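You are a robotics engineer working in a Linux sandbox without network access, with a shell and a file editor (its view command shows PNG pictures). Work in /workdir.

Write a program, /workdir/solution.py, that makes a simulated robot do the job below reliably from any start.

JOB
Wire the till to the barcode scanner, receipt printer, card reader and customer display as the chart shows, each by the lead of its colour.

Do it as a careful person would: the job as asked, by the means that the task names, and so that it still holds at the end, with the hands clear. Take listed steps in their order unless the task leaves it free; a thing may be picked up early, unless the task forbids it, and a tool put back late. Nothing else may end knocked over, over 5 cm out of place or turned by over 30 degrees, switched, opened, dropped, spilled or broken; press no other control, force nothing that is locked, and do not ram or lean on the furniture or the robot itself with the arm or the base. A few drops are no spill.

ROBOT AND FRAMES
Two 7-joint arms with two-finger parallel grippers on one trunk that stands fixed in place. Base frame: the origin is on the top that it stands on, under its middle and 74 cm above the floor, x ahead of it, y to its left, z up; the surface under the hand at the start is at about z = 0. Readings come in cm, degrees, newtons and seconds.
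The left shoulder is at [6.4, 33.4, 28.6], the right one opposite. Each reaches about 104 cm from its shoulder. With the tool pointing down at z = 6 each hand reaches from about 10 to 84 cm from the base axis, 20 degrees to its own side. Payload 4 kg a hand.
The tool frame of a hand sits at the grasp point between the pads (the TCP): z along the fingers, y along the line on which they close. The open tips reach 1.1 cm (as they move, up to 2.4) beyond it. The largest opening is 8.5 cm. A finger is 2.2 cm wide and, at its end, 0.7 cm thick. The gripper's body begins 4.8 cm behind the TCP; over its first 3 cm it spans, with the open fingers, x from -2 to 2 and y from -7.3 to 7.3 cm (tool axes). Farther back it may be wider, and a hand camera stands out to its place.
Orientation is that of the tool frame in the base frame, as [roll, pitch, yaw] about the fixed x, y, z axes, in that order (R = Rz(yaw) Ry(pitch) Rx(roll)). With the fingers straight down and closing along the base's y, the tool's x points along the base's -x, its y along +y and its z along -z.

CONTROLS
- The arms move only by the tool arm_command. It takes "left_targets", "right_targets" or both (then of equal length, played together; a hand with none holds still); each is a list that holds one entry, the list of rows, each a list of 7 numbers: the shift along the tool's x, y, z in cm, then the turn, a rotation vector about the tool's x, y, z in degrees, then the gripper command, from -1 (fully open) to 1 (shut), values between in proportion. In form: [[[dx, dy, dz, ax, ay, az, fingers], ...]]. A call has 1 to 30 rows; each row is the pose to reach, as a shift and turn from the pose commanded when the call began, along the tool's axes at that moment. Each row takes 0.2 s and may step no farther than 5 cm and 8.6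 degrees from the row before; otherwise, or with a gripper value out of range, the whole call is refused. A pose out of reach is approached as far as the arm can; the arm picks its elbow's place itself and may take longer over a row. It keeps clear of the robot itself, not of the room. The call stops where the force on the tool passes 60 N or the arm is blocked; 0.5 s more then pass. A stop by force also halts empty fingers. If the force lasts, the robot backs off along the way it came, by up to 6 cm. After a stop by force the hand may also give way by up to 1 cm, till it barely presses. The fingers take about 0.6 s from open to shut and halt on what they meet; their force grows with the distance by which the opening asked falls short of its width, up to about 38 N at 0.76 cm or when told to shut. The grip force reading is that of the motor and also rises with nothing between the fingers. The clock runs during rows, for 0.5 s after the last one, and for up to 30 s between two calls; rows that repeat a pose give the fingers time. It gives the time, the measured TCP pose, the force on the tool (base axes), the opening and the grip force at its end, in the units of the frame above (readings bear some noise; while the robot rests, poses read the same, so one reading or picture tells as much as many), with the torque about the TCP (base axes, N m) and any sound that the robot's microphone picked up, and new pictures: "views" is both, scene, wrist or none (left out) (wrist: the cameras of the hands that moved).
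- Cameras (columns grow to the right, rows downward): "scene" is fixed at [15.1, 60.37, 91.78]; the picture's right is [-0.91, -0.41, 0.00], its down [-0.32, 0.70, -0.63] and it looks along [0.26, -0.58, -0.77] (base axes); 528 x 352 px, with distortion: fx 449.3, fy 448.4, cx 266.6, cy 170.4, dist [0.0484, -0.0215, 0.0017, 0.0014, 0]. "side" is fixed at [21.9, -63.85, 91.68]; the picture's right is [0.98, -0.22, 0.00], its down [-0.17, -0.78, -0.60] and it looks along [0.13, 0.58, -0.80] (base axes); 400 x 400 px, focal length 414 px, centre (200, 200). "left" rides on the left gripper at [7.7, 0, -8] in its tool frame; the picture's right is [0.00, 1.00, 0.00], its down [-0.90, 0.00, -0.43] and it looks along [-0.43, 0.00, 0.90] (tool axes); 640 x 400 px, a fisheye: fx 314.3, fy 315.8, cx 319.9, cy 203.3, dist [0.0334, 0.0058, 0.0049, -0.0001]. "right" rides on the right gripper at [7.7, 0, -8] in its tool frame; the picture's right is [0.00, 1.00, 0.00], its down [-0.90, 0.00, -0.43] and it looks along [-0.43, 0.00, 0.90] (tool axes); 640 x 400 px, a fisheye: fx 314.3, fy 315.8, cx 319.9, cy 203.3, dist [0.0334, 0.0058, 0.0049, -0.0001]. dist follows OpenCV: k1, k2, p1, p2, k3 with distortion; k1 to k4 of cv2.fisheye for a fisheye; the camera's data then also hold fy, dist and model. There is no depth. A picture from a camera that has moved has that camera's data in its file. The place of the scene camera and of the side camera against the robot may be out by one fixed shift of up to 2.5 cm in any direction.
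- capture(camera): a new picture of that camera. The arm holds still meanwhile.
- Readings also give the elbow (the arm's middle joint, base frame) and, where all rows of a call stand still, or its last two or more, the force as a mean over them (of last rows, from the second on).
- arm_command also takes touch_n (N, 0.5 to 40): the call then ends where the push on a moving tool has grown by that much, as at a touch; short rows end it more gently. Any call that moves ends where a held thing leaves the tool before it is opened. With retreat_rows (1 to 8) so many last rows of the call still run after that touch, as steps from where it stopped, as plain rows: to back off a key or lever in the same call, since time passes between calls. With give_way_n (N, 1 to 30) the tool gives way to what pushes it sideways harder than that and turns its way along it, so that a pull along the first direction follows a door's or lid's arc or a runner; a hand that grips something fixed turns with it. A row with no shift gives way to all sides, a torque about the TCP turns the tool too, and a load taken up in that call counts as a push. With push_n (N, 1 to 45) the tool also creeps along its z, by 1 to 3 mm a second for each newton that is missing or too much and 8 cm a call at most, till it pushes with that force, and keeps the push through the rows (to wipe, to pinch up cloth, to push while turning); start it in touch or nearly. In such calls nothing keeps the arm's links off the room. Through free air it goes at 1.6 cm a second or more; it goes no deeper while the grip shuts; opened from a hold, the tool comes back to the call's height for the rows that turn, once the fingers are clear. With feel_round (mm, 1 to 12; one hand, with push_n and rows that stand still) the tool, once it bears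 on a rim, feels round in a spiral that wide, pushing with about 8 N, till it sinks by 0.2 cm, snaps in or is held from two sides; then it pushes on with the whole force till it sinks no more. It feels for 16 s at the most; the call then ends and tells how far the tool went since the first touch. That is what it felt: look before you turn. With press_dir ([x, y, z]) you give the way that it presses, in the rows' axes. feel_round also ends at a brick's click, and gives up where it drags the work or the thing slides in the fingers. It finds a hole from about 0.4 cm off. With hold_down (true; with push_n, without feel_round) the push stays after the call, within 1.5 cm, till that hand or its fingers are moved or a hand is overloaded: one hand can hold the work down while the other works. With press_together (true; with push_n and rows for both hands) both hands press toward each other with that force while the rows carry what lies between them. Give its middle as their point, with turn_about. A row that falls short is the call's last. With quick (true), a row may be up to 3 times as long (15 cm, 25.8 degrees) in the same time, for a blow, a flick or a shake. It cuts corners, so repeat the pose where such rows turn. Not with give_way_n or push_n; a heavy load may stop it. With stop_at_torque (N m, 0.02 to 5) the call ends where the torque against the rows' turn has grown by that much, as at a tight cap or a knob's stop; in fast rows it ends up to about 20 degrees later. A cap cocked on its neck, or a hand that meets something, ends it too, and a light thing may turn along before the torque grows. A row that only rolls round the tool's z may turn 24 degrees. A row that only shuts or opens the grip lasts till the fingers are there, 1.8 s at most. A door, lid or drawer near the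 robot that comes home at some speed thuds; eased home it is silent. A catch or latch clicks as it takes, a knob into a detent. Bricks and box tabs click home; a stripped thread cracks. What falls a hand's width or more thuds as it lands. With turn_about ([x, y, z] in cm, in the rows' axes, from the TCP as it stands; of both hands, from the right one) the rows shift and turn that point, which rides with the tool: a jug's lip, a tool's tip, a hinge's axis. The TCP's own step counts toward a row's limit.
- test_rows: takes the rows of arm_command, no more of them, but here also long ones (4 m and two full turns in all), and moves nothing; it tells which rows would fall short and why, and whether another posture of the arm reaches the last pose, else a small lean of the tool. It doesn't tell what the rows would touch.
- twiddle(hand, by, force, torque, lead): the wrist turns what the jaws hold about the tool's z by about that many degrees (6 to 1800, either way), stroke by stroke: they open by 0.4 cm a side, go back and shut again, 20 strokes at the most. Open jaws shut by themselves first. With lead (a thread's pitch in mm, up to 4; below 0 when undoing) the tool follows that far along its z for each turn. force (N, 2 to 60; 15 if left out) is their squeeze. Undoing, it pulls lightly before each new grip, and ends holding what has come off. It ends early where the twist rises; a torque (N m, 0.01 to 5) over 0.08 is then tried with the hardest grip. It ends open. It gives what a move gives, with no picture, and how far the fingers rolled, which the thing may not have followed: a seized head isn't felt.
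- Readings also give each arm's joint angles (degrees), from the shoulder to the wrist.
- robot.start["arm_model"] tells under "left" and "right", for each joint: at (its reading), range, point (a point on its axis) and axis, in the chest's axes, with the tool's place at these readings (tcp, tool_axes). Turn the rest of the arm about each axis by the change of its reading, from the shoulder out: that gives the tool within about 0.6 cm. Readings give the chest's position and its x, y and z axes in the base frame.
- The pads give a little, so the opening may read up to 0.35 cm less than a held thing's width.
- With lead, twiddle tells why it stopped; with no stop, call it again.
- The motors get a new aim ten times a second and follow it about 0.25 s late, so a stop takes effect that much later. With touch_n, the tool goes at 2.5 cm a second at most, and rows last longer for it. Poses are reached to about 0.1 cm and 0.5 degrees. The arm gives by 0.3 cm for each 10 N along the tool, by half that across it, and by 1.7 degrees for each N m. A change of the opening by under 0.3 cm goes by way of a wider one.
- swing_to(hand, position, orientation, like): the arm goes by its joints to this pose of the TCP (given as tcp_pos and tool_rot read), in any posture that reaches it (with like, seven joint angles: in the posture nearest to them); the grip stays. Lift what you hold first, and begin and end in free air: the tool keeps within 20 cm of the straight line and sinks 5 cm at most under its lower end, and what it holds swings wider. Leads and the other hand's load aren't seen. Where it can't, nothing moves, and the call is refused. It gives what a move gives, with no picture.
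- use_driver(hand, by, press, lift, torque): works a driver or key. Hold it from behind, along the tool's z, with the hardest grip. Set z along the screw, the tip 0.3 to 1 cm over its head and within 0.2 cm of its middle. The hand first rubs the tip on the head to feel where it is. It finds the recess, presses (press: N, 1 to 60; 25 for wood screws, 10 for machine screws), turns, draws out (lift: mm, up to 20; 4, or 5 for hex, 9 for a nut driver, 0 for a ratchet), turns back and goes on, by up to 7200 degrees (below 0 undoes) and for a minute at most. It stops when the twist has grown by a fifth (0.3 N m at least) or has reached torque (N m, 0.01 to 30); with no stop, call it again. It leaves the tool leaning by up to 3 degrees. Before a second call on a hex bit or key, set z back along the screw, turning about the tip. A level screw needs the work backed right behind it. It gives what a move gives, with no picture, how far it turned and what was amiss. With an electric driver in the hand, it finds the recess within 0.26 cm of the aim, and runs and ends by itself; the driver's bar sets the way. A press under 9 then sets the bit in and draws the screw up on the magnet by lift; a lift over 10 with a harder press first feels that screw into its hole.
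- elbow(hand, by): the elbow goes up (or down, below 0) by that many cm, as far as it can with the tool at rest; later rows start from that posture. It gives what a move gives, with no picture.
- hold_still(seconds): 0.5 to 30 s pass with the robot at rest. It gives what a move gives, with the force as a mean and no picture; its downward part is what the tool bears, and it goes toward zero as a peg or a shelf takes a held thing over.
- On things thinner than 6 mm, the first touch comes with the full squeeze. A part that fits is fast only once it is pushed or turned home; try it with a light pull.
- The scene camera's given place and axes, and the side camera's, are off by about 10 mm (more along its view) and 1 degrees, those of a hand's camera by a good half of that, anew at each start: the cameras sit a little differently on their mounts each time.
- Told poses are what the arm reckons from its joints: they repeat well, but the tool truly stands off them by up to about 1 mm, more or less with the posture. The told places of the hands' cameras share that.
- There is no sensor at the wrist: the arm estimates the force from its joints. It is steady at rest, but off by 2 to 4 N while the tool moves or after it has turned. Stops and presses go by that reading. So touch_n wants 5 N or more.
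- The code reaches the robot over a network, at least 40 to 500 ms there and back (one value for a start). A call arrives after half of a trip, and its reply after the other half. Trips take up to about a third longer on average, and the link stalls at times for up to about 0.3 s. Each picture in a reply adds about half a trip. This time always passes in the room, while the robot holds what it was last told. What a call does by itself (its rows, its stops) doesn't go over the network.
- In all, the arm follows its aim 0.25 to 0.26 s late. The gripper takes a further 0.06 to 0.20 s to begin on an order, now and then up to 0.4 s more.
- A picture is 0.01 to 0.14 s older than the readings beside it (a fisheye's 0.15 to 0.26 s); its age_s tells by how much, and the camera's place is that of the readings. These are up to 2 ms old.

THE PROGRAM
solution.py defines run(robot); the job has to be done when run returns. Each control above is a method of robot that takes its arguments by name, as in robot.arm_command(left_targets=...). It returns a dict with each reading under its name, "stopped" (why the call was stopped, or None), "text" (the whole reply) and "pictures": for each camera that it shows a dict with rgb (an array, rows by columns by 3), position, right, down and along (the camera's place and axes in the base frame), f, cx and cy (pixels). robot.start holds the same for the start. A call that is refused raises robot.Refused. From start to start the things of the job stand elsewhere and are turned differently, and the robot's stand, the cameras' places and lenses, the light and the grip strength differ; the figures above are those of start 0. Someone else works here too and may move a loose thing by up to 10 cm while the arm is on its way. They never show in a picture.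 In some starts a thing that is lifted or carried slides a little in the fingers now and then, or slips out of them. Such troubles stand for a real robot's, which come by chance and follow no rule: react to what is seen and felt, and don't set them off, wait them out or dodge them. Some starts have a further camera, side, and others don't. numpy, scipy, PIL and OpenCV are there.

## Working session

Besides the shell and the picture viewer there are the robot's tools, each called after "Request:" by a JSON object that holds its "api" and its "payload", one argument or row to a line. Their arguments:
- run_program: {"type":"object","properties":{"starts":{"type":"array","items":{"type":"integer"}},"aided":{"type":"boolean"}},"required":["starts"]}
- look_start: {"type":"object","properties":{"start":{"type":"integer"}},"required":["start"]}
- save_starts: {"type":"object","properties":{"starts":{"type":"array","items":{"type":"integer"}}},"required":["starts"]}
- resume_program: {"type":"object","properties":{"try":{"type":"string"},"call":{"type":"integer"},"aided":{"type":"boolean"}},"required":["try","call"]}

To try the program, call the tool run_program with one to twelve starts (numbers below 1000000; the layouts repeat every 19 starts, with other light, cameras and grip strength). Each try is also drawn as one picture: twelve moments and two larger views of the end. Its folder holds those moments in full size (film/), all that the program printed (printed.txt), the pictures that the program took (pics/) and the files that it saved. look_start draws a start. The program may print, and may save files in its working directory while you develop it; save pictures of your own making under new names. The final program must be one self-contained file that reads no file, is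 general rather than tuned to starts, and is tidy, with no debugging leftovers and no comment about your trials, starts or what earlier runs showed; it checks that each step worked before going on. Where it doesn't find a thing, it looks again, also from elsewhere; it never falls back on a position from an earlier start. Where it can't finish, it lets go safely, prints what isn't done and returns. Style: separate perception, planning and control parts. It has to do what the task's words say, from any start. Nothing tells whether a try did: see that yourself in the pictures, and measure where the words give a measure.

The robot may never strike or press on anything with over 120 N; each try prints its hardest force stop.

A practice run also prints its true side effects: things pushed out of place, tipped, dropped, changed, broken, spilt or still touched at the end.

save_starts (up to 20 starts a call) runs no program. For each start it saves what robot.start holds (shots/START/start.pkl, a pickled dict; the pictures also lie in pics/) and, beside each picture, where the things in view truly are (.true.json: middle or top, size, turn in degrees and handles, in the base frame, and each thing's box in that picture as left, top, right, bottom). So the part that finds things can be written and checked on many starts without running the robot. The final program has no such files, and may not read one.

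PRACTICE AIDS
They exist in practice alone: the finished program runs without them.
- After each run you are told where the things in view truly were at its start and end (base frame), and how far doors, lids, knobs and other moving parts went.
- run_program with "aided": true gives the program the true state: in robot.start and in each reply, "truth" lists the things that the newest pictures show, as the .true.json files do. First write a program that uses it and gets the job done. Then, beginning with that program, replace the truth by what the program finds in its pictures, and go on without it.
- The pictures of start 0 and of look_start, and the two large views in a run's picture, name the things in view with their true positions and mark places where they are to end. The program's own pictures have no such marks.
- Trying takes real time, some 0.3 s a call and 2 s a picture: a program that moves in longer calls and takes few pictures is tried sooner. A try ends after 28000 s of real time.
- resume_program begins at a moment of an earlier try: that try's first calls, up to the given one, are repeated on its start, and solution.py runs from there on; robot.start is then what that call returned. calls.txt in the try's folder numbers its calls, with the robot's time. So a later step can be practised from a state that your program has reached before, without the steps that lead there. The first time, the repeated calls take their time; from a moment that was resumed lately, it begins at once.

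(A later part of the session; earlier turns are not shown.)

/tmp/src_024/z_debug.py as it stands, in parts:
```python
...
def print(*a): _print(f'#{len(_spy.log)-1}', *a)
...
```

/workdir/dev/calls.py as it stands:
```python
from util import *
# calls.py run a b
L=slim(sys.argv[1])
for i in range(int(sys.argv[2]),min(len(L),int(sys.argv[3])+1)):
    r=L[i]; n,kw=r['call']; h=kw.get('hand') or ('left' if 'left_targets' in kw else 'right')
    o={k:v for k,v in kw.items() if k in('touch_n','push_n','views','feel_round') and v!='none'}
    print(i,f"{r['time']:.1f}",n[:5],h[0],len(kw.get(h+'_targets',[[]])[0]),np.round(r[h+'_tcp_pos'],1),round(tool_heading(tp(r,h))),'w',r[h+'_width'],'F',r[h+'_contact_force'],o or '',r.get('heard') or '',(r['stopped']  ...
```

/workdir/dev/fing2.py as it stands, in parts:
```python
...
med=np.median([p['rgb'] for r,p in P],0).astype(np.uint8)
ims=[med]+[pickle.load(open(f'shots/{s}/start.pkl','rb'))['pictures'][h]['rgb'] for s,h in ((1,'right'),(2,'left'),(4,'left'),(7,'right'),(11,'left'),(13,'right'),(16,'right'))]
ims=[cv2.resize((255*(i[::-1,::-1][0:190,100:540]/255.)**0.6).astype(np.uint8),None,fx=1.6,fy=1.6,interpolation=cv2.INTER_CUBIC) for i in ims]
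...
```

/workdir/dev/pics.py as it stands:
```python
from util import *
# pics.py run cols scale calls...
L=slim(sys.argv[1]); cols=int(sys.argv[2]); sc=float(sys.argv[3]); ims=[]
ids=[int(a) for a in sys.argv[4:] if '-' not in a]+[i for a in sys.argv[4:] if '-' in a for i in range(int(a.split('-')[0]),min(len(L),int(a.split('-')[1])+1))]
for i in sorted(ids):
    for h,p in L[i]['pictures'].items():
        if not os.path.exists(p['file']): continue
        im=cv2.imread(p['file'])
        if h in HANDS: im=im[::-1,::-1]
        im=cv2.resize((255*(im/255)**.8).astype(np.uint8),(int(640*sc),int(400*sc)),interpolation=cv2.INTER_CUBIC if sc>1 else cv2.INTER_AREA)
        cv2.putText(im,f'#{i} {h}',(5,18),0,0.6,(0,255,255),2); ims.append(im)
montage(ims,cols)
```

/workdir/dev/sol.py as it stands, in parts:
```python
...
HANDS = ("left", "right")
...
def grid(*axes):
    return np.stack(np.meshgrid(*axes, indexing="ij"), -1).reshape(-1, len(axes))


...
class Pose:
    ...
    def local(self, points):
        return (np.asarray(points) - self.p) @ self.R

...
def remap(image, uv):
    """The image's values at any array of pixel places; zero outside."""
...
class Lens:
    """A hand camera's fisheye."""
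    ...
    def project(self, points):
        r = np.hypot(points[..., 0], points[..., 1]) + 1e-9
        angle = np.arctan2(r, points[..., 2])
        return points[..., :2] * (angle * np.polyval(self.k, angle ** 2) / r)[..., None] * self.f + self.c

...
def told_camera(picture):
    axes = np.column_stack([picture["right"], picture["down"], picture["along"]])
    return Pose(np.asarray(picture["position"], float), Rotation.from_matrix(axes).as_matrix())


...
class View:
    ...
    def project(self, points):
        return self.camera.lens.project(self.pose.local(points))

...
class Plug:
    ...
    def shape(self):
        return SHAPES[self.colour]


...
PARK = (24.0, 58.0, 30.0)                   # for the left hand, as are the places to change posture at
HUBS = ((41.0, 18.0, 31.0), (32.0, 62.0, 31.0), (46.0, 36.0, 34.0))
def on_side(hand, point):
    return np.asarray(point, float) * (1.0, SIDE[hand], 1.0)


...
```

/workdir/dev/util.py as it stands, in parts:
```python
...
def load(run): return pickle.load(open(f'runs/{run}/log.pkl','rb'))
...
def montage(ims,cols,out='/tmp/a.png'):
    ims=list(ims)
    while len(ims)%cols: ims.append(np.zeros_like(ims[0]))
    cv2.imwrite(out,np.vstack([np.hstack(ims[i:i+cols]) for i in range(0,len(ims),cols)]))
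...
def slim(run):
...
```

View /workdir/runs/029_start139/film.png

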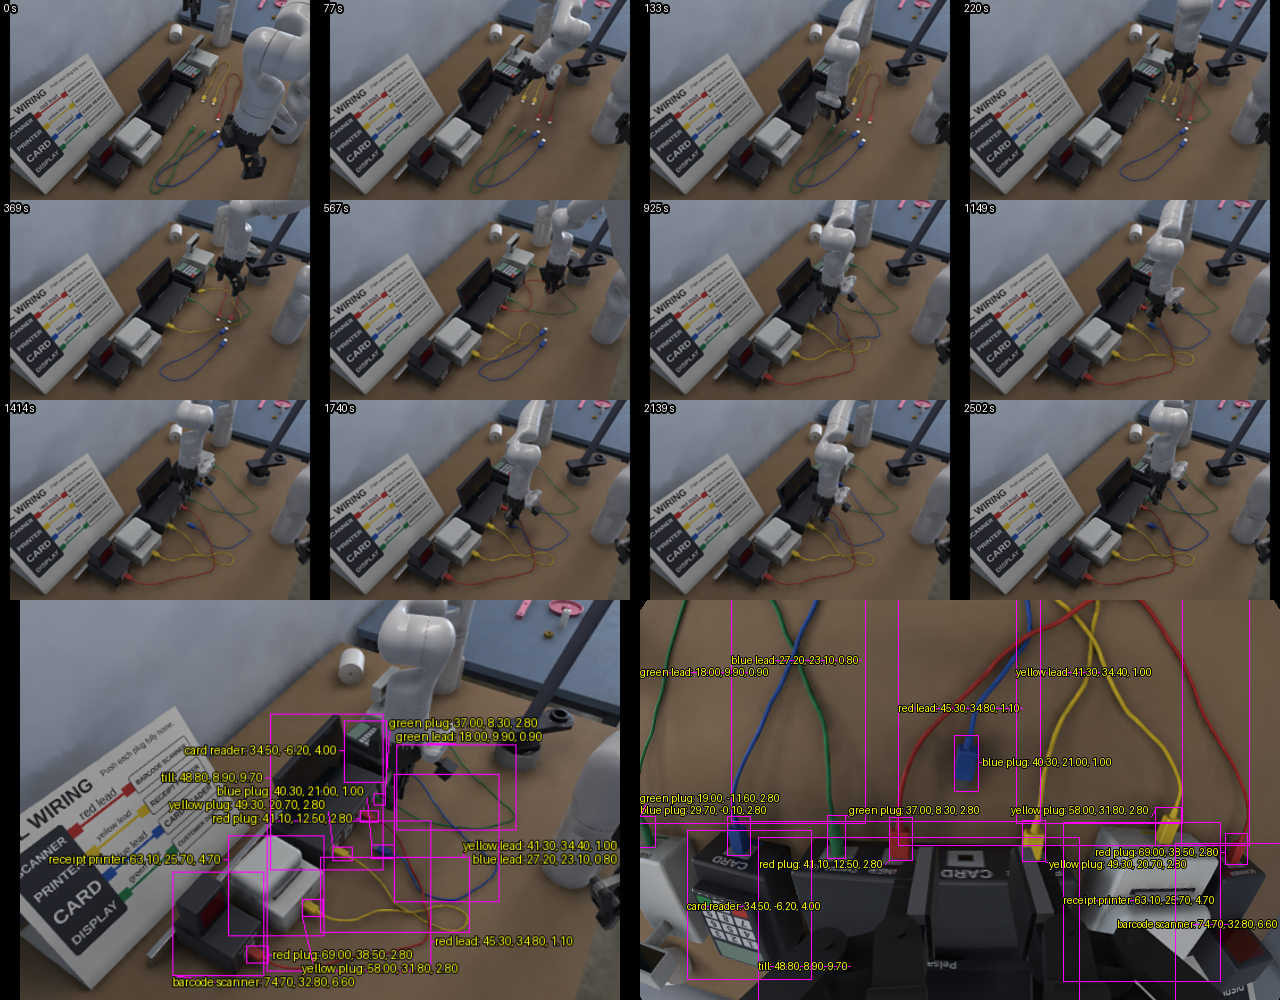

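```bash
cd /workdir && python dev/calls.py 29s139 276 290 | cut -c1-230; python dev/pics.py 29s139 3 1.0 281-283 1361-1378; ls runs/029_start139/pics | awk -F_ '$1>=278 && $1<=292' | grep png; cat src/f_kinematics.py
```

```text
278_left.png
288_left.png
291_left.png

# ======================================================================================
# Planning: postures of the arms
# ======================================================================================

SIDE = {"left": 1.0, "right": -1.0}
SHOULDER = np.array([6.0, 33.0, 28.6])
UPPER_ARM, FOREARM, WRIST_TO_TCP = 42.08, 31.43, 30.95
JOINT_LOW = np.array([-175.0, -126.0, -175.0, 2.0, -175.0, -117.0, -175.0])
JOINT_HIGH = np.array([175.0, 126.0, 175.0, 145.0, 175.0, 117.0, 175.0])
SWIVELS = np.arange(-50.0, 71.0, 5.0)       # of the elbow about the line from shoulder to wrist; + is outward
PARK = (24.0, 58.0, 30.0)                   # for the left hand, as are the places to change posture at
HUBS = ((41.0, 18.0, 31.0), (32.0, 62.0, 31.0), (46.0, 36.0, 34.0))


def on_side(hand, point):
    return np.asarray(point, float) * (1.0, SIDE[hand], 1.0)


def other_hand(hand):
    return HANDS[1 - HANDS.index(hand)]


def from_feet(point):
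    """How far a point is from the nearer of the two columns that the arms stand on."""
    return min(np.linalg.norm((point - on_side(hand, SHOULDER))[:2]) for hand in HANDS)


def hub_poses(hand):
    """Poses in which the wrist is nearly straight, so that the tool stays close by while the posture changes."""
    for place, spin in product(HUBS, (90.0, -90.0)):
        x, y, _ = on_side(hand, place - SHOULDER)
        yield tool_pose(on_side(hand, place), np.degrees(np.arctan2(y, x)), 40.0).nudged([0, 0, 0, 0, 0, spin])


def mirrored(joints, bend):
    """The same posture with a bending joint folded the other way and its neighbours turned round."""
    joints = joints.copy()
    joints[:, bend] *= -1.0
    joints[:, [bend - 1, bend + 1]] += 180.0
    return wrap(joints)


def postures(hand, pose):
    """All joint angles that reach the pose, and for each a cost that grows near the joints' limits."""
    side, shoulder = SIDE[hand], on_side(hand, SHOULDER)
    wrist = pose.p - WRIST_TO_TCP * pose.R[:, 2]
    span = np.linalg.norm(wrist - shoulder)
    if (not UPPER_ARM - FOREARM < span < UPPER_ARM + FOREARM or from_feet(pose.p) < 14.5
            or np.linalg.norm((pose.p - on_side(other_hand(hand), PARK))[:2]) < 20.0):
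        return np.zeros((1, 7)), np.full(1, np.inf)
    axis = (wrist - shoulder) / span
    up = UP - axis[2] * axis
    up /= np.linalg.norm(up)
    along = (UPPER_ARM ** 2 - FOREARM ** 2 + span ** 2) / (2 * span)
    swivel = np.radians(SWIVELS)[:, None]
    elbow = shoulder + along * axis + np.sqrt(UPPER_ARM ** 2 - along ** 2) * (
        np.cos(swivel) * up + side * np.sin(swivel) * np.cross(up, axis))
    frame, angles = Rotation.identity(len(SWIVELS)), []
    for link in (elbow - shoulder, wrist - elbow, pose.R[:, 2]):
        x, y, z = frame.apply(link, inverse=True).T
        angles += [np.arctan2(y, x), np.arctan2(np.hypot(x, y), z)]
        frame = frame * Rotation.from_euler("ZY", np.column_stack(angles[-2:]))
    x, y, _ = frame.apply(-pose.R[:, 0], inverse=True).T
    joints = np.degrees(np.column_stack(angles + [np.arctan2(y, x)])) * (-side, 1, side, 1, side, 1, side)
    for bend in (1, 5):
        joints = np.concatenate([joints, mirrored(joints, bend)])
    margin = np.minimum(joints - JOINT_LOW, JOINT_HIGH - joints) * (1, 1, 1, 2.5, 1, 1, 1)
    cost = np.sum(np.maximum(25.0 - margin, 0.0) ** 2, axis=1) / 100.0 + np.tile((SWIVELS - 10.0) ** 2 / 2500.0, 4)
    cost += max(span - 70.0, 0.0) ** 2 / 4.0
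    from_post = np.linalg.norm(np.linspace(elbow, wrist, 5)[..., :2], axis=-1).min(axis=0)
    allowed = (margin.min(axis=1) > 7.0) & np.tile((elbow[:, 2] > 32.0) & (from_post > 12.0), 4)
    return joints, np.where(allowed, cost, np.inf)


def plan_postures(hand, poses, start=None, near=None, end=None, spin=False):
    """The cheapest unbroken chain of postures through the poses, and its cost (inf if there is none).

    It joins on to the joint angles start and end, or else begins as close to near as is cheap.
    With spin, the hand may turn the long way round, as only an empty one can.
    """
    stages = [postures(hand, pose) for pose in poses]
    if start is not None:
        stages.insert(0, (np.array([start]), np.zeros(1)))
    if end is not None:
        stages[-1] = (np.array([end]), np.zeros(1))
    total, choices = stages[0][1], []
    if near is not None:
        total = total + 0.01 * np.abs(stages[0][0] - near).sum(axis=1)
    for (before, _), (after, cost) in zip(stages, stages[1:]):
        change = np.abs(after[:, None] - before[None]) * (1, 1, 1, 1, 1, 1, 0.15 if spin else 1)
        totals = total + np.where(change.max(axis=2) < 60.0, np.sum(change ** 2, axis=2) / 2500.0, np.inf)
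        choices.append(totals.argmin(axis=1))
        total = totals.min(axis=1) + cost
    picks = [total.argmin()]
    for choice in reversed(choices):
        picks.insert(0, choice[picks[0]])
    return [joints[pick] for (joints, _), pick in zip(stages, picks)][-len(poses):], float(total.min())


def line(start, goal, pace=12.0):
    """Poses along the straight way, from the first after the start up to the goal."""
    way = start.step_to(goal)
    count = int(np.ceil(max(1.0, np.linalg.norm(way[:3]) / pace, np.linalg.norm(way[3:]) / (2.5 * pace))))
    return [start.nudged(way * k / count) for k in range(1, count + 1)]


def through(*poses, pace=12.0):
    """The straight ways from each pose to the next as one list, the first pose included."""
    return [poses[0]] + [pose for a, b in zip(poses, poses[1:]) for pose in line(a, b, pace)]


@dataclass
class Assignment:
    """A hand for a route, and the posture to begin it in."""
    hand: str
    route: list
    joints: np.ndarray
    cost: float


def assign(route, now):
    """The hand that best follows the route, given both arms' joint angles now; None if neither can."""
    plans = {hand: plan_postures(hand, route, near=now[hand]) for hand in now}
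    hand = min(plans, key=lambda h: plans[h][1])
    chain, cost = plans[hand]
    return Assignment(hand, route, chain[0], cost) if np.isfinite(cost) else NoneTraceback (most recent call last):
  File "/workdir/dev/calls.py", line 3, in <module>
    L=slim(sys.argv[1])
  File "/workdir/dev/util.py", line 32, in slim
    assert h in os.path.basename(f),(f,h,i)
           ^^^^^^^^^^^^^^^^^^^^^^^^
AssertionError: ('runs/029_start139/pics/1029_right.png', 'left', 123)
Traceback (most recent call last):
  File "/workdir/dev/pics.py", line 3, in <module>
    L=slim(sys.argv[1]); cols=int(sys.argv[2]); sc=float(sys.argv[3]); ims=[]
  File "/workdir/dev/util.py", line 32, in slim
    assert h in os.path.basename(f),(f,h,i)
           ^^^^^^^^^^^^^^^^^^^^^^^^
AssertionError: ('runs/029_start139/pics/1029_right.png', 'left', 123)
```

View /tmp/a.png

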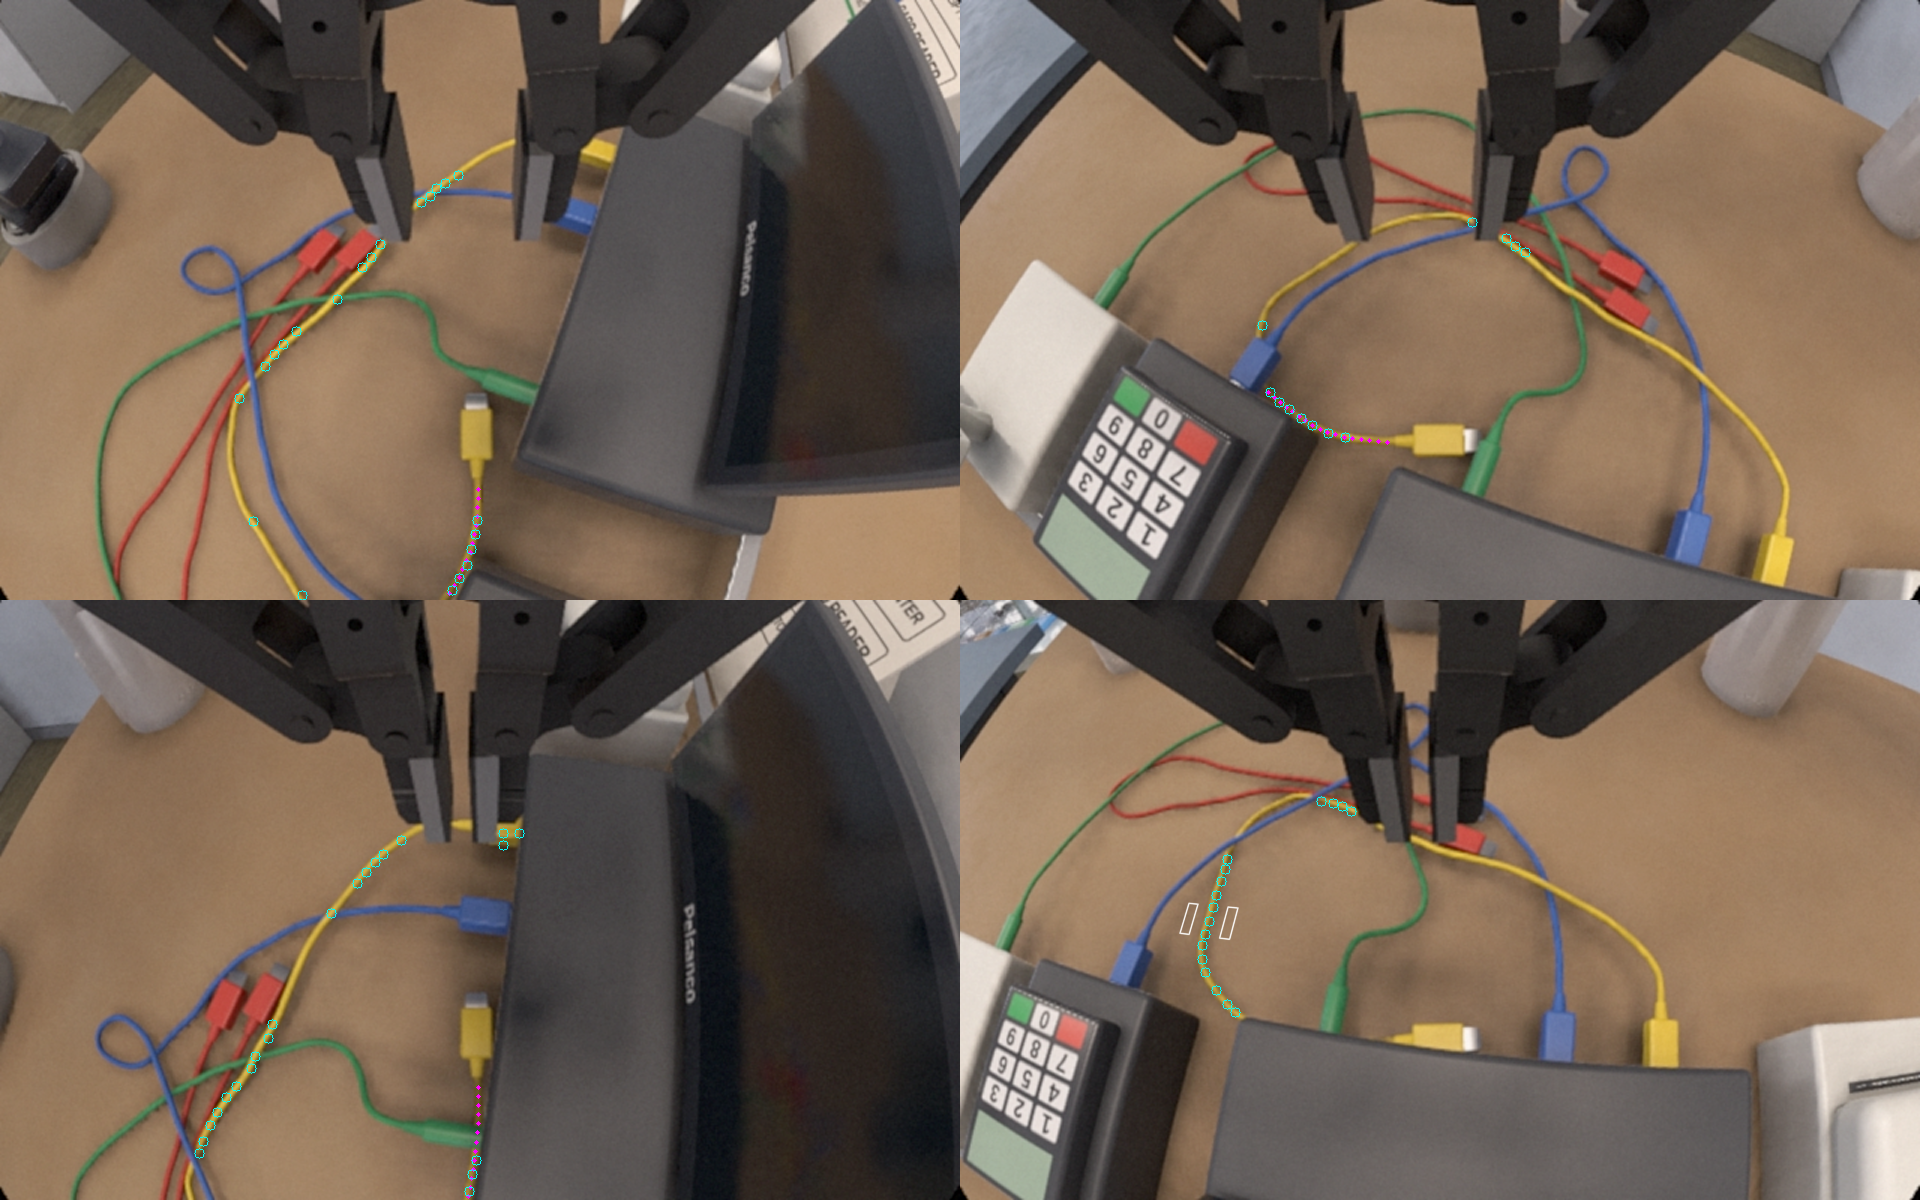

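```bash
cd /workdir && sed -n 22,40p dev/util.py
```

```text
    while len(ims)%cols: ims.append(np.zeros_like(ims[0]))
    cv2.imwrite(out,np.vstack([np.hstack(ims[i:i+cols]) for i in range(0,len(ims),cols)]))
import glob,os
def slim(run):
    n,_,s=str(run).partition("s"); d=glob.glob(f"runs/{int(n):03d}_start{s or chr(42)}")[0]
    L=pickle.load(open(d+'/slim.pkl','rb')); files=sorted(glob.glob(d+'/pics/*.png'))
    files=[f for f in files if not os.path.basename(f).startswith('000_')]
    for i,r in enumerate(L):
        for h,p in r['pictures'].items():
            f=f'{d}/pics/000_{h}.png' if i==0 else files.pop(0)
            assert h in os.path.basename(f),(f,h,i)
            p['file']=f
    return L
def rgbify(L):
    for r in L:
        for p in r['pictures'].values():
            if os.path.exists(p['file']): p['rgb']=cv2.imread(p['file'])[...,::-1].copy()
    return L
def allviews(run):
```

```bash
cd /workdir && sed -i "s|files=sorted(glob.glob(d+'/pics/\*.png'))|files=sorted(glob.glob(d+'/pics/*.png'),key=lambda f:(int(os.path.basename(f).split('_')[0]),f))|" dev/util.py && python dev/calls.py 29s139 276 292 | cut -c1-230; python dev/pics.py 29s139 3 1.0 281-292 1361-1378
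```

```text
276 636.3 arm_c r 2 [29.9 31.3  4. ] -147 w 1.64 F [-1.1, 1.0, -0.5] {'touch_n': 9.0}  
277 637.7 arm_c r 3 [29.8 31.4  6.1] -148 w 1.64 F [-0.9, 0.1, 0.3] {'touch_n': 9.0}  
278 639.9 arm_c r 6 [31.7 34.8  5.7] -113 w 1.6 F [0.4, -0.4, 0.4] {'touch_n': 9.0}  
279 641.9 arm_c r 7 [31.8 34.9  3. ] -112 w 1.6 F [0.6, -0.4, 0.2] {'touch_n': 8.0}  
280 642.9 arm_c r 1 [31.8 34.9  3. ] -112 w 2.8 F [0.8, 0.0, 0.6]   
281 644.2 arm_c r 3 [31.8 34.9  8.9] -112 w 2.8 F [1.3, -0.7, 0.2]   
282 645.2 arm_c r 2 [31.8 34.9  9. ] -112 w 2.8 F [1.0, -0.5, -0.8] {'views': 'wrist'}  
283 647.8 arm_c r 3 [31.7 34.7 12. ] -112 w 2.8 F [0.5, 0.5, 0.8]   
284 649.4 arm_c r 3 [29.1 27.8 17.9] -112 w 2.8 F [0.0, 1.3, -0.6]   
285 651.5 swing r 0 [28.5 17.1 19.4] -126 w 2.8 F [1.3, 0.4, 0.1]   
286 654.0 swing r 0 [27.2 -4.4 22.5] -154 w 2.8 F [0.1, -0.1, -0.9]   
287 656.2 swing r 0 [ 25.2 -36.6  27. ] 163 w 2.8 F [0.9, 0.1, -0.2]   
288 659.1 swing r 0 [ 24.6 -54.4  28.9] 144 w 2.8 F [-0.6, 0.2, 1.0]   stopped (right hand): the force on the tool passed its limit
289 663.0 swing l 0 [29.2 39.2 21. ] -84 w 2.88 F [0.1, -1.1, 0.4]   
290 664.8 swing l 0 [30.9 32.8 18. ] -112 w 2.88 F [1.3, -2.0, -2.7]   
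291 665.8 arm_c l 2 [30.9 32.8 18. ] -112 w 2.88 F [2.2, -1.6, -2.2] {'views': 'wrist'}  
292 670.2 arm_c l 8 [32.8 36.8  8.5] -133 w 3.2 F [2.5, -1.9, -0.7]   
```

View /tmp/a.png

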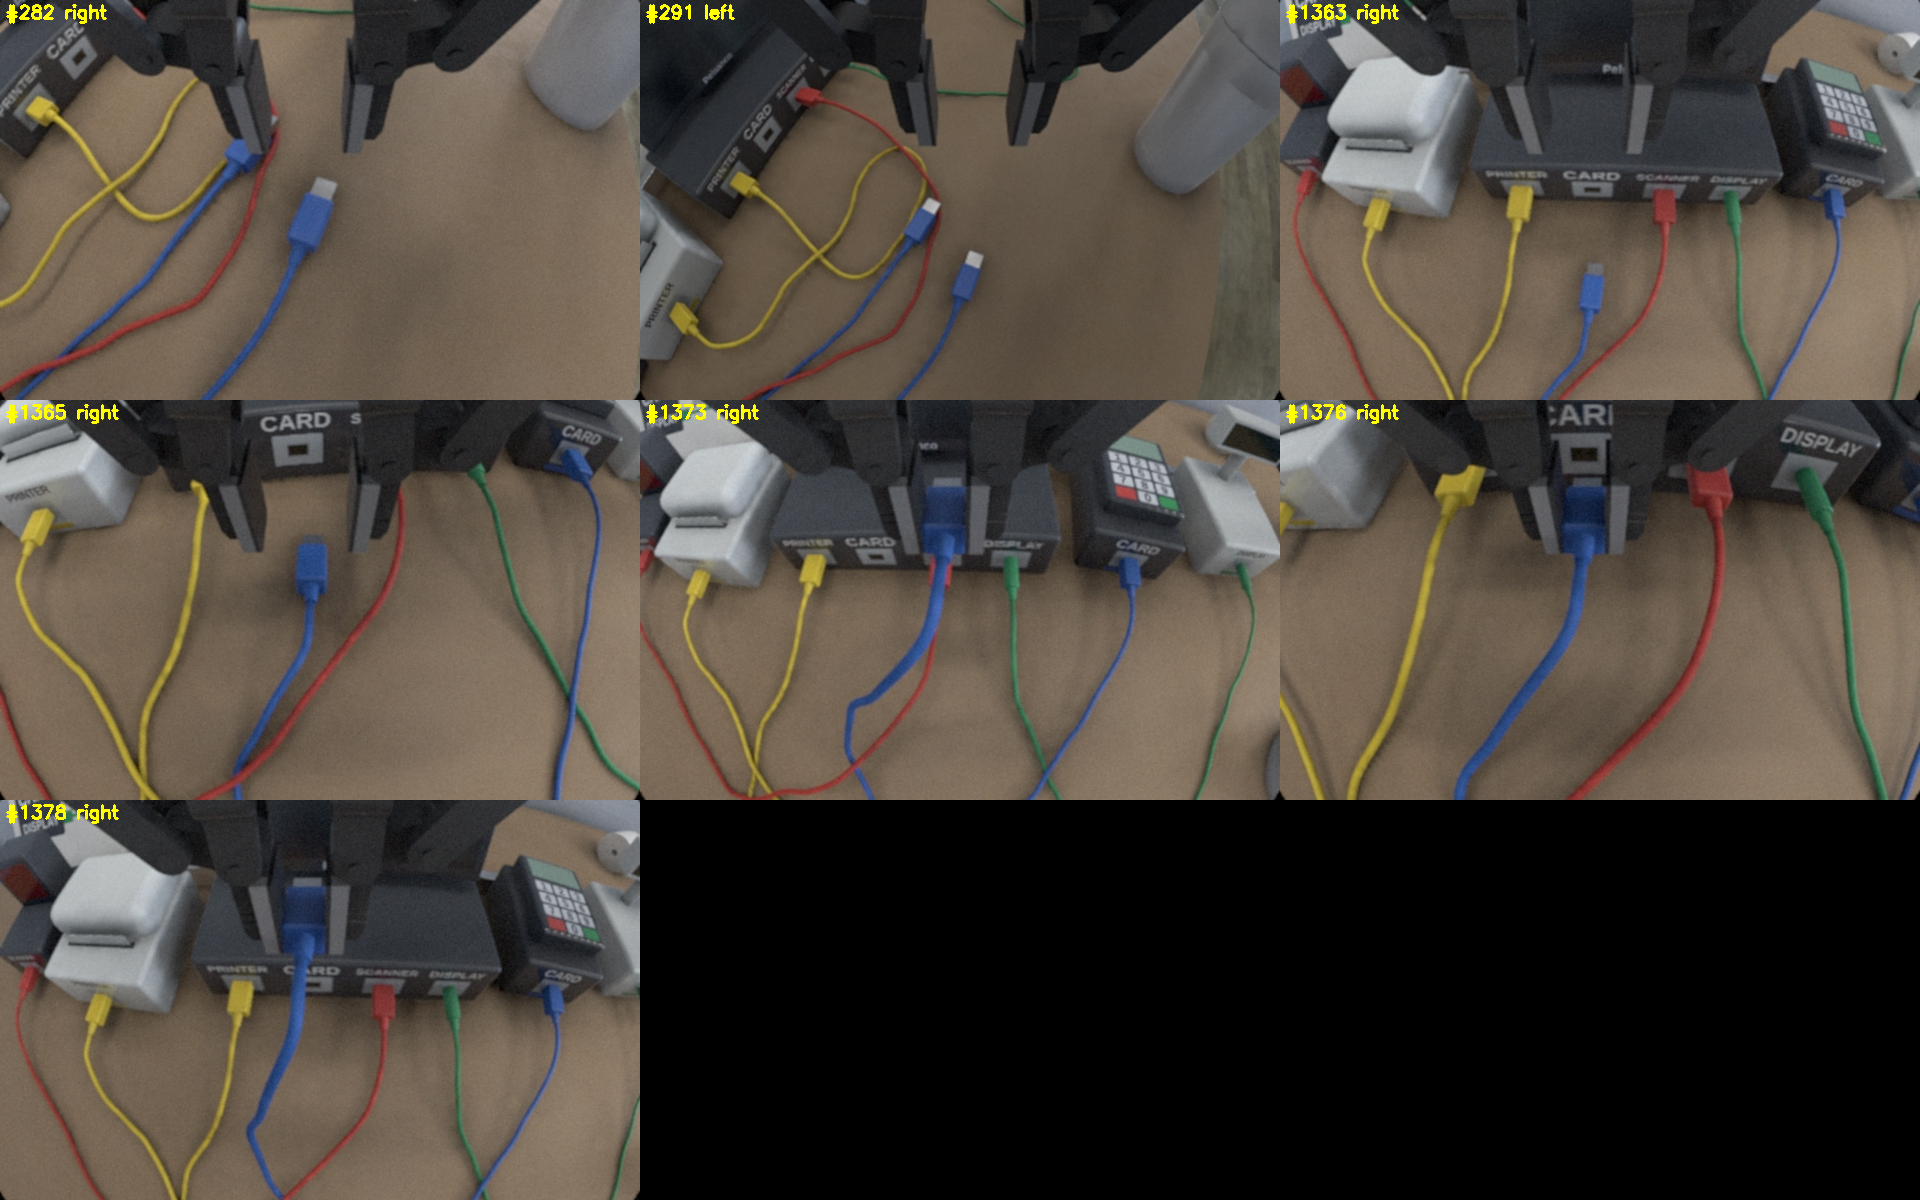

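```bash
cd /workdir && ls runs/029_start139/pics | grep '^000' ; ls runs/029_start139/film | head -30; python - <<'EOF'
import sys; sys.path.insert(0,'dev')
from util import *
L=slim('29s139')
for i in (0,287,288):
    r=L[i]; print(i,r['right_tcp_pos'],r['right_tool_rot'],r['right_joint angles'],r['right_elbow'],r['right_contact_force'], r.get('stopped'))
print(L[288]['call']); print(L[288]['text'][:900])
ims=[cv2.resize(cv2.imread(p['file']),(960,640)) for h,p in L[0]['pictures'].items()]
for h,p in L[0]['pictures'].items(): print(h,p['position'])
montage(ims,2)
EOF
grep -n "def slip_of" -A32 src/d_plugs.py
```

```text
000_left.json
000_left.png
000_right.json
000_right.png
000_scene.json
000_scene.png
000_side.json
000_side.png
00_0s.png
01_77s.png
02_133s.png
03_220s.png
04_369s.png
05_567s.png
06_925s.png
07_1149s.png
08_1414s.png
09_1740s.png
10_2139s.png
11_2502s.png
0 [37.57, -0.68, 38.95] [180.0, 0.0, -180.0] [46.3, 19.1, 1.3, 68.1, -0.4, 92.8, 134.9] [15.9, -23.4, 68.3] [0.0, 0.0, 0.0] None
287 [25.23, -36.55, 27.0] [-179.8, -0.4, -17.0] [32.7, -18.0, 31.2, 126.0, 9.8, 69.4, -23.1] [-4.29, -40.42, 68.72] [0.9, 0.1, -0.2] None
288 [24.63, -54.35, 28.92] [179.4, -3.5, -35.7] [18.0, -11.6, 57.5, 115.6, 11.0, 67.6, -0.5] [-1.3, -36.3, 69.89] [-0.6, 0.2, 1.0] stopped (right hand): the force on the tool passed its limit at 73 N (the readings are from after the stop); the commanded pose is now the measured one
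('swing_to', {'hand': 'right', 'position': [24.0, -58.0, 30.0], 'orientation': [180.0, 2.5444437451708134e-14, -45.00000000000003], 'like': [13.823689415427745, 3.6289374539865724, 71.72933472609682, 106.76644096837613, -3.6206976386374063, 72.1279546611722, 13.983887976391127]})
time: 659.1
left_tcp_pos: [23.99, 58.03, 29.87]
left_tool_rot: [179.9, -0.1, -180.0]
left_contact_force: [-0.3, -2.6, 1.0]
left_moment: [0.33, -0.07, 0.23]
left_width: 2.88
left_finger_force: 0.0
left_joint angles: [-122.6, 28.3, -97.8, 105.4, -151.4, -80.2, 18.5]
left_elbow: [-5.49, 48.6, 65.9]
right_tcp_pos: [24.63, -54.35, 28.92]
right_tool_rot: [179.4, -3.5, -35.7]
right_contact_force: [-0.6, 0.2, 1.0]
right_moment: [0.09, 0.03, -0.06]
right_width: 2.8
right_finger_force: 0.0
right_joint angles: [18.0, -11.6, 57.5, 115.6, 11.0, 67.6, -0.5]
right_elbow: [-1.3, -36.3, 69.89]
chest position: [0.01, -0.02, 28.59]
chest axes: [[1.0, 0.0, 0.0], [0.0, 1.0, 0.0], [0.0, 0.0, 1.0]]
stops so far: 1, the hardest at 73 N
stopped (right hand): the force on the tool passed its limit at 73 N (the readings are from after the stop); the commanded pose is now the measured one
scene [69.83 85.72 87.33]
right [29.84 -0.76 46.83]
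left [35.18 55.51 39.66]
side [-27.46 -36.82 111.83]
240:def slip_of(view, held):
241-    """How far a held plug's tip has sunk and how far the plug has pitched; None if it isn't seen.
242-
243-    Three steps in the plug's width tell: the front of its body, the rear, and the end of its boot.
244-    """
245-    shape, pose = held.shape, view.tool @ held.pose
246-    half, top = shape.length / 2, shape.height / 2 - 0.04
247-    front, rear = ((half + 0.02, 0.0, top), (-half - 0.16, 0.0, -0.3)) if shape.round else (
248-        (half - 0.12, 0.0, top), (-half - 0.09, 0.0, -top))
249-    marks = np.array([front, rear, (-half - BOOT[0] - 0.16, 0.0, 0.0)])
250-    level = np.percentile(view.sample(view.colour[held.colour], pose.carry(np.linspace(marks[0], marks[2], 20))), 70)
251-    if level < 0.3:
252-        return None
253-    image = np.clip(1.25 * view.colour[held.colour] / level - 0.15, 0.0, 1.0)
254-    scale = view.camera.lens.f[0] / view.distance(pose.p)
255-    strips = (0.2 if shape.round else 0.45, shape.width / 2 - 0.05, 0.55)
256-    offsets = [0.0]
257-    for uv, strip, sign, reach in zip(view.project(pose.carry(marks)), strips, (1, -1, -1), (16.0, 7.0, 6.0)):
258-        profile = cv2.blur(image, (2 * round(strip * scale) + 1, 1))
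259-        offset, _ = find_edges(sign * blur(profile, 0.8), uv[None] + (0.0, offsets[-1]), np.array([[0.0, 1.0]]), reach)
260-        offsets.append(offsets[-1] + offset[0])
261-
262-    def misses(slip):
263-        moved = pose.nudged([slip[0], 0.0, -slip[1], 0.0, -slip[2], 0.0])
264-        rows = view.project(moved.carry(marks))[:, 1] - view.project(pose.carry(marks))[:, 1]
265-        return np.r_[(rows - offsets[1:]) / (0.6, 1.2, 0.8), slip / (0.08, 0.3, 12.0)]
266-
267-    _, sunk, pitch = least_squares(misses, np.zeros(3)).x
268-    return sunk - (half + shape.tip) * np.sin(np.radians(pitch)) + OUTLINE_BIAS[0], pitch + OUTLINE_BIAS[1]
269-
270-
271-def roll_of(views, plug):
272-    """How far a plug lies rolled about its own axis, from -90 to 90."""
```

View /tmp/a.png

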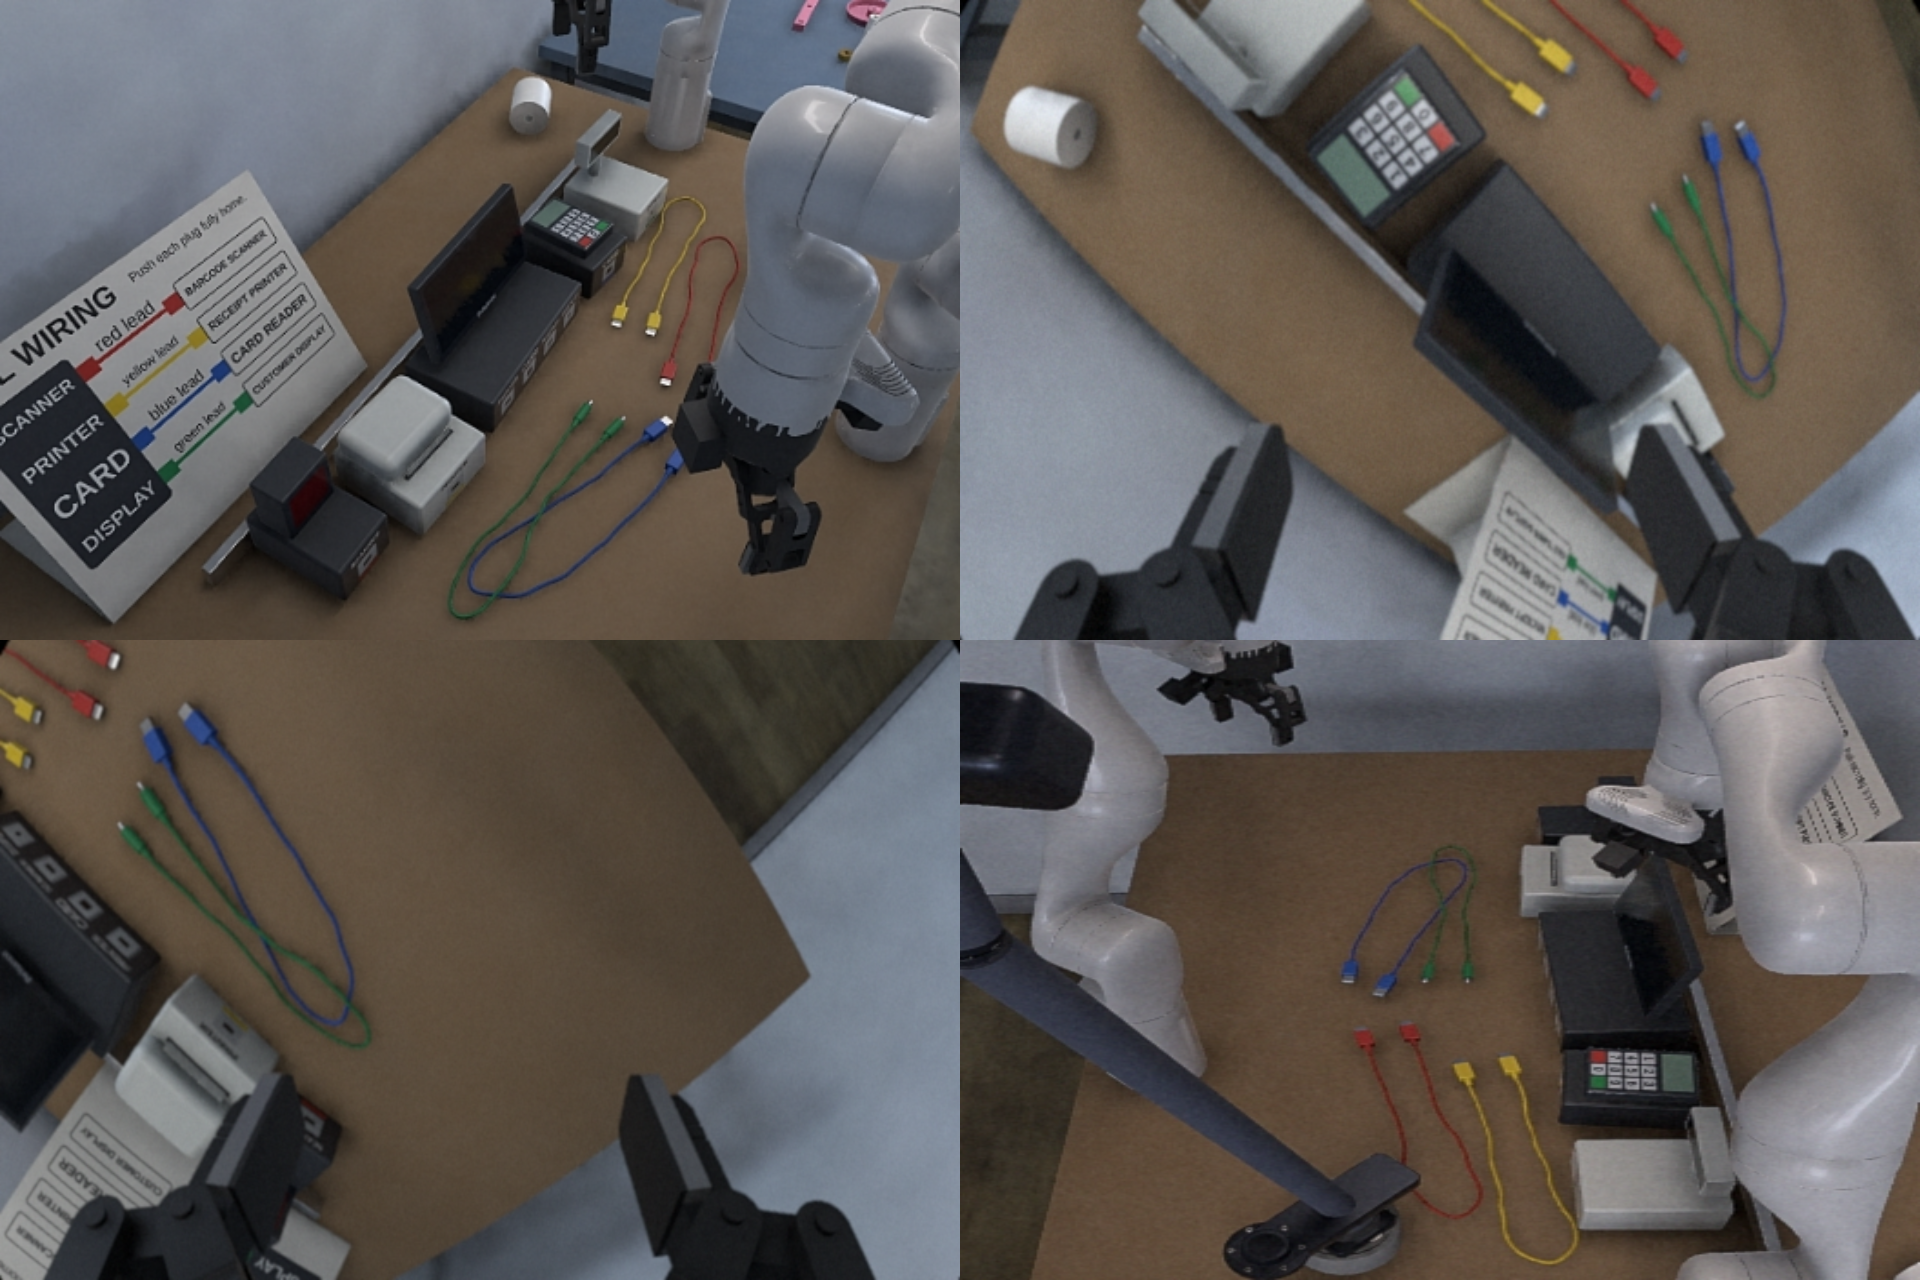

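```bash
cd /workdir && ls shots | tr '\n' ' '; cat > dev/walls.py <<'EOF'
from util import *
import sys
def top(S):
    pitch=0.5; xs=np.arange(125,-45,-pitch); ys=np.arange(110,-110,-pitch)
    P=grid(xs,ys,[0.0]); out=np.zeros((len(P),3)); 
    for h in ('side','scene','left','right'):
        p=S['pictures'].get(h)
        if p is None: continue
        q=told_camera(p).local(P)
        if h in HANDS: uv=Lens(p).project(q)
        else:
            d=np.array(p.get('dist',[0]*5),float); x=q[:,:2]/np.maximum(q[:,2:],1e-3); r2=(x**2).sum(1,keepdims=True)
            uv=x*(1+d[0]*np.minimum(r2,1)+d[1]*np.minimum(r2,1)**2)*[p['f'],p.get('fy',p['f'])]+[p['cx'],p['cy']]
        H,W=p['rgb'].shape[:2]; ok=(q[:,2]>1)&(uv[:,0]>1)&(uv[:,0]<W-2)&(uv[:,1]>1)&(uv[:,1]<H-2)
        c=remap(np.asarray(p['rgb'],np.float32),uv); brown=lambda c:(c[:,0]>1.12*c[:,1])&(c[:,1]>1.12*c[:,2])
        use=ok&((out.sum(1)==0)|(brown(c)&~brown(out))); out[use]=c[use]
    im=np.ascontiguousarray((255*(out/255)**.75).reshape(len(xs),len(ys),3)[...,::-1].astype(np.uint8))
    px=lambda p:(int((110-p[1])/pitch),int((125-p[0])/pitch))
    for hand in HANDS:
        cv2.circle(im,px(on_side(hand,PARK)),int(11/pitch),(0,0,255),1)
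        for hb in HUBS: cv2.circle(im,px(on_side(hand,hb)),int(11/pitch),(255,255,0),1)
    return im
ims=[]
for s in sys.argv[1:]:
    im=top(pickle.load(open(f'shots/{s}/start.pkl','rb'))); cv2.putText(im,s,(5,20),0,.7,(0,255,255),2); ims.append(im)
montage(ims,5)
EOF
python dev/walls.py $(seq 0 18)
```

```text
0 1 10 11 117 12 13 14 15 16 17 18 2 3 4 5 6 7 8 9 
```

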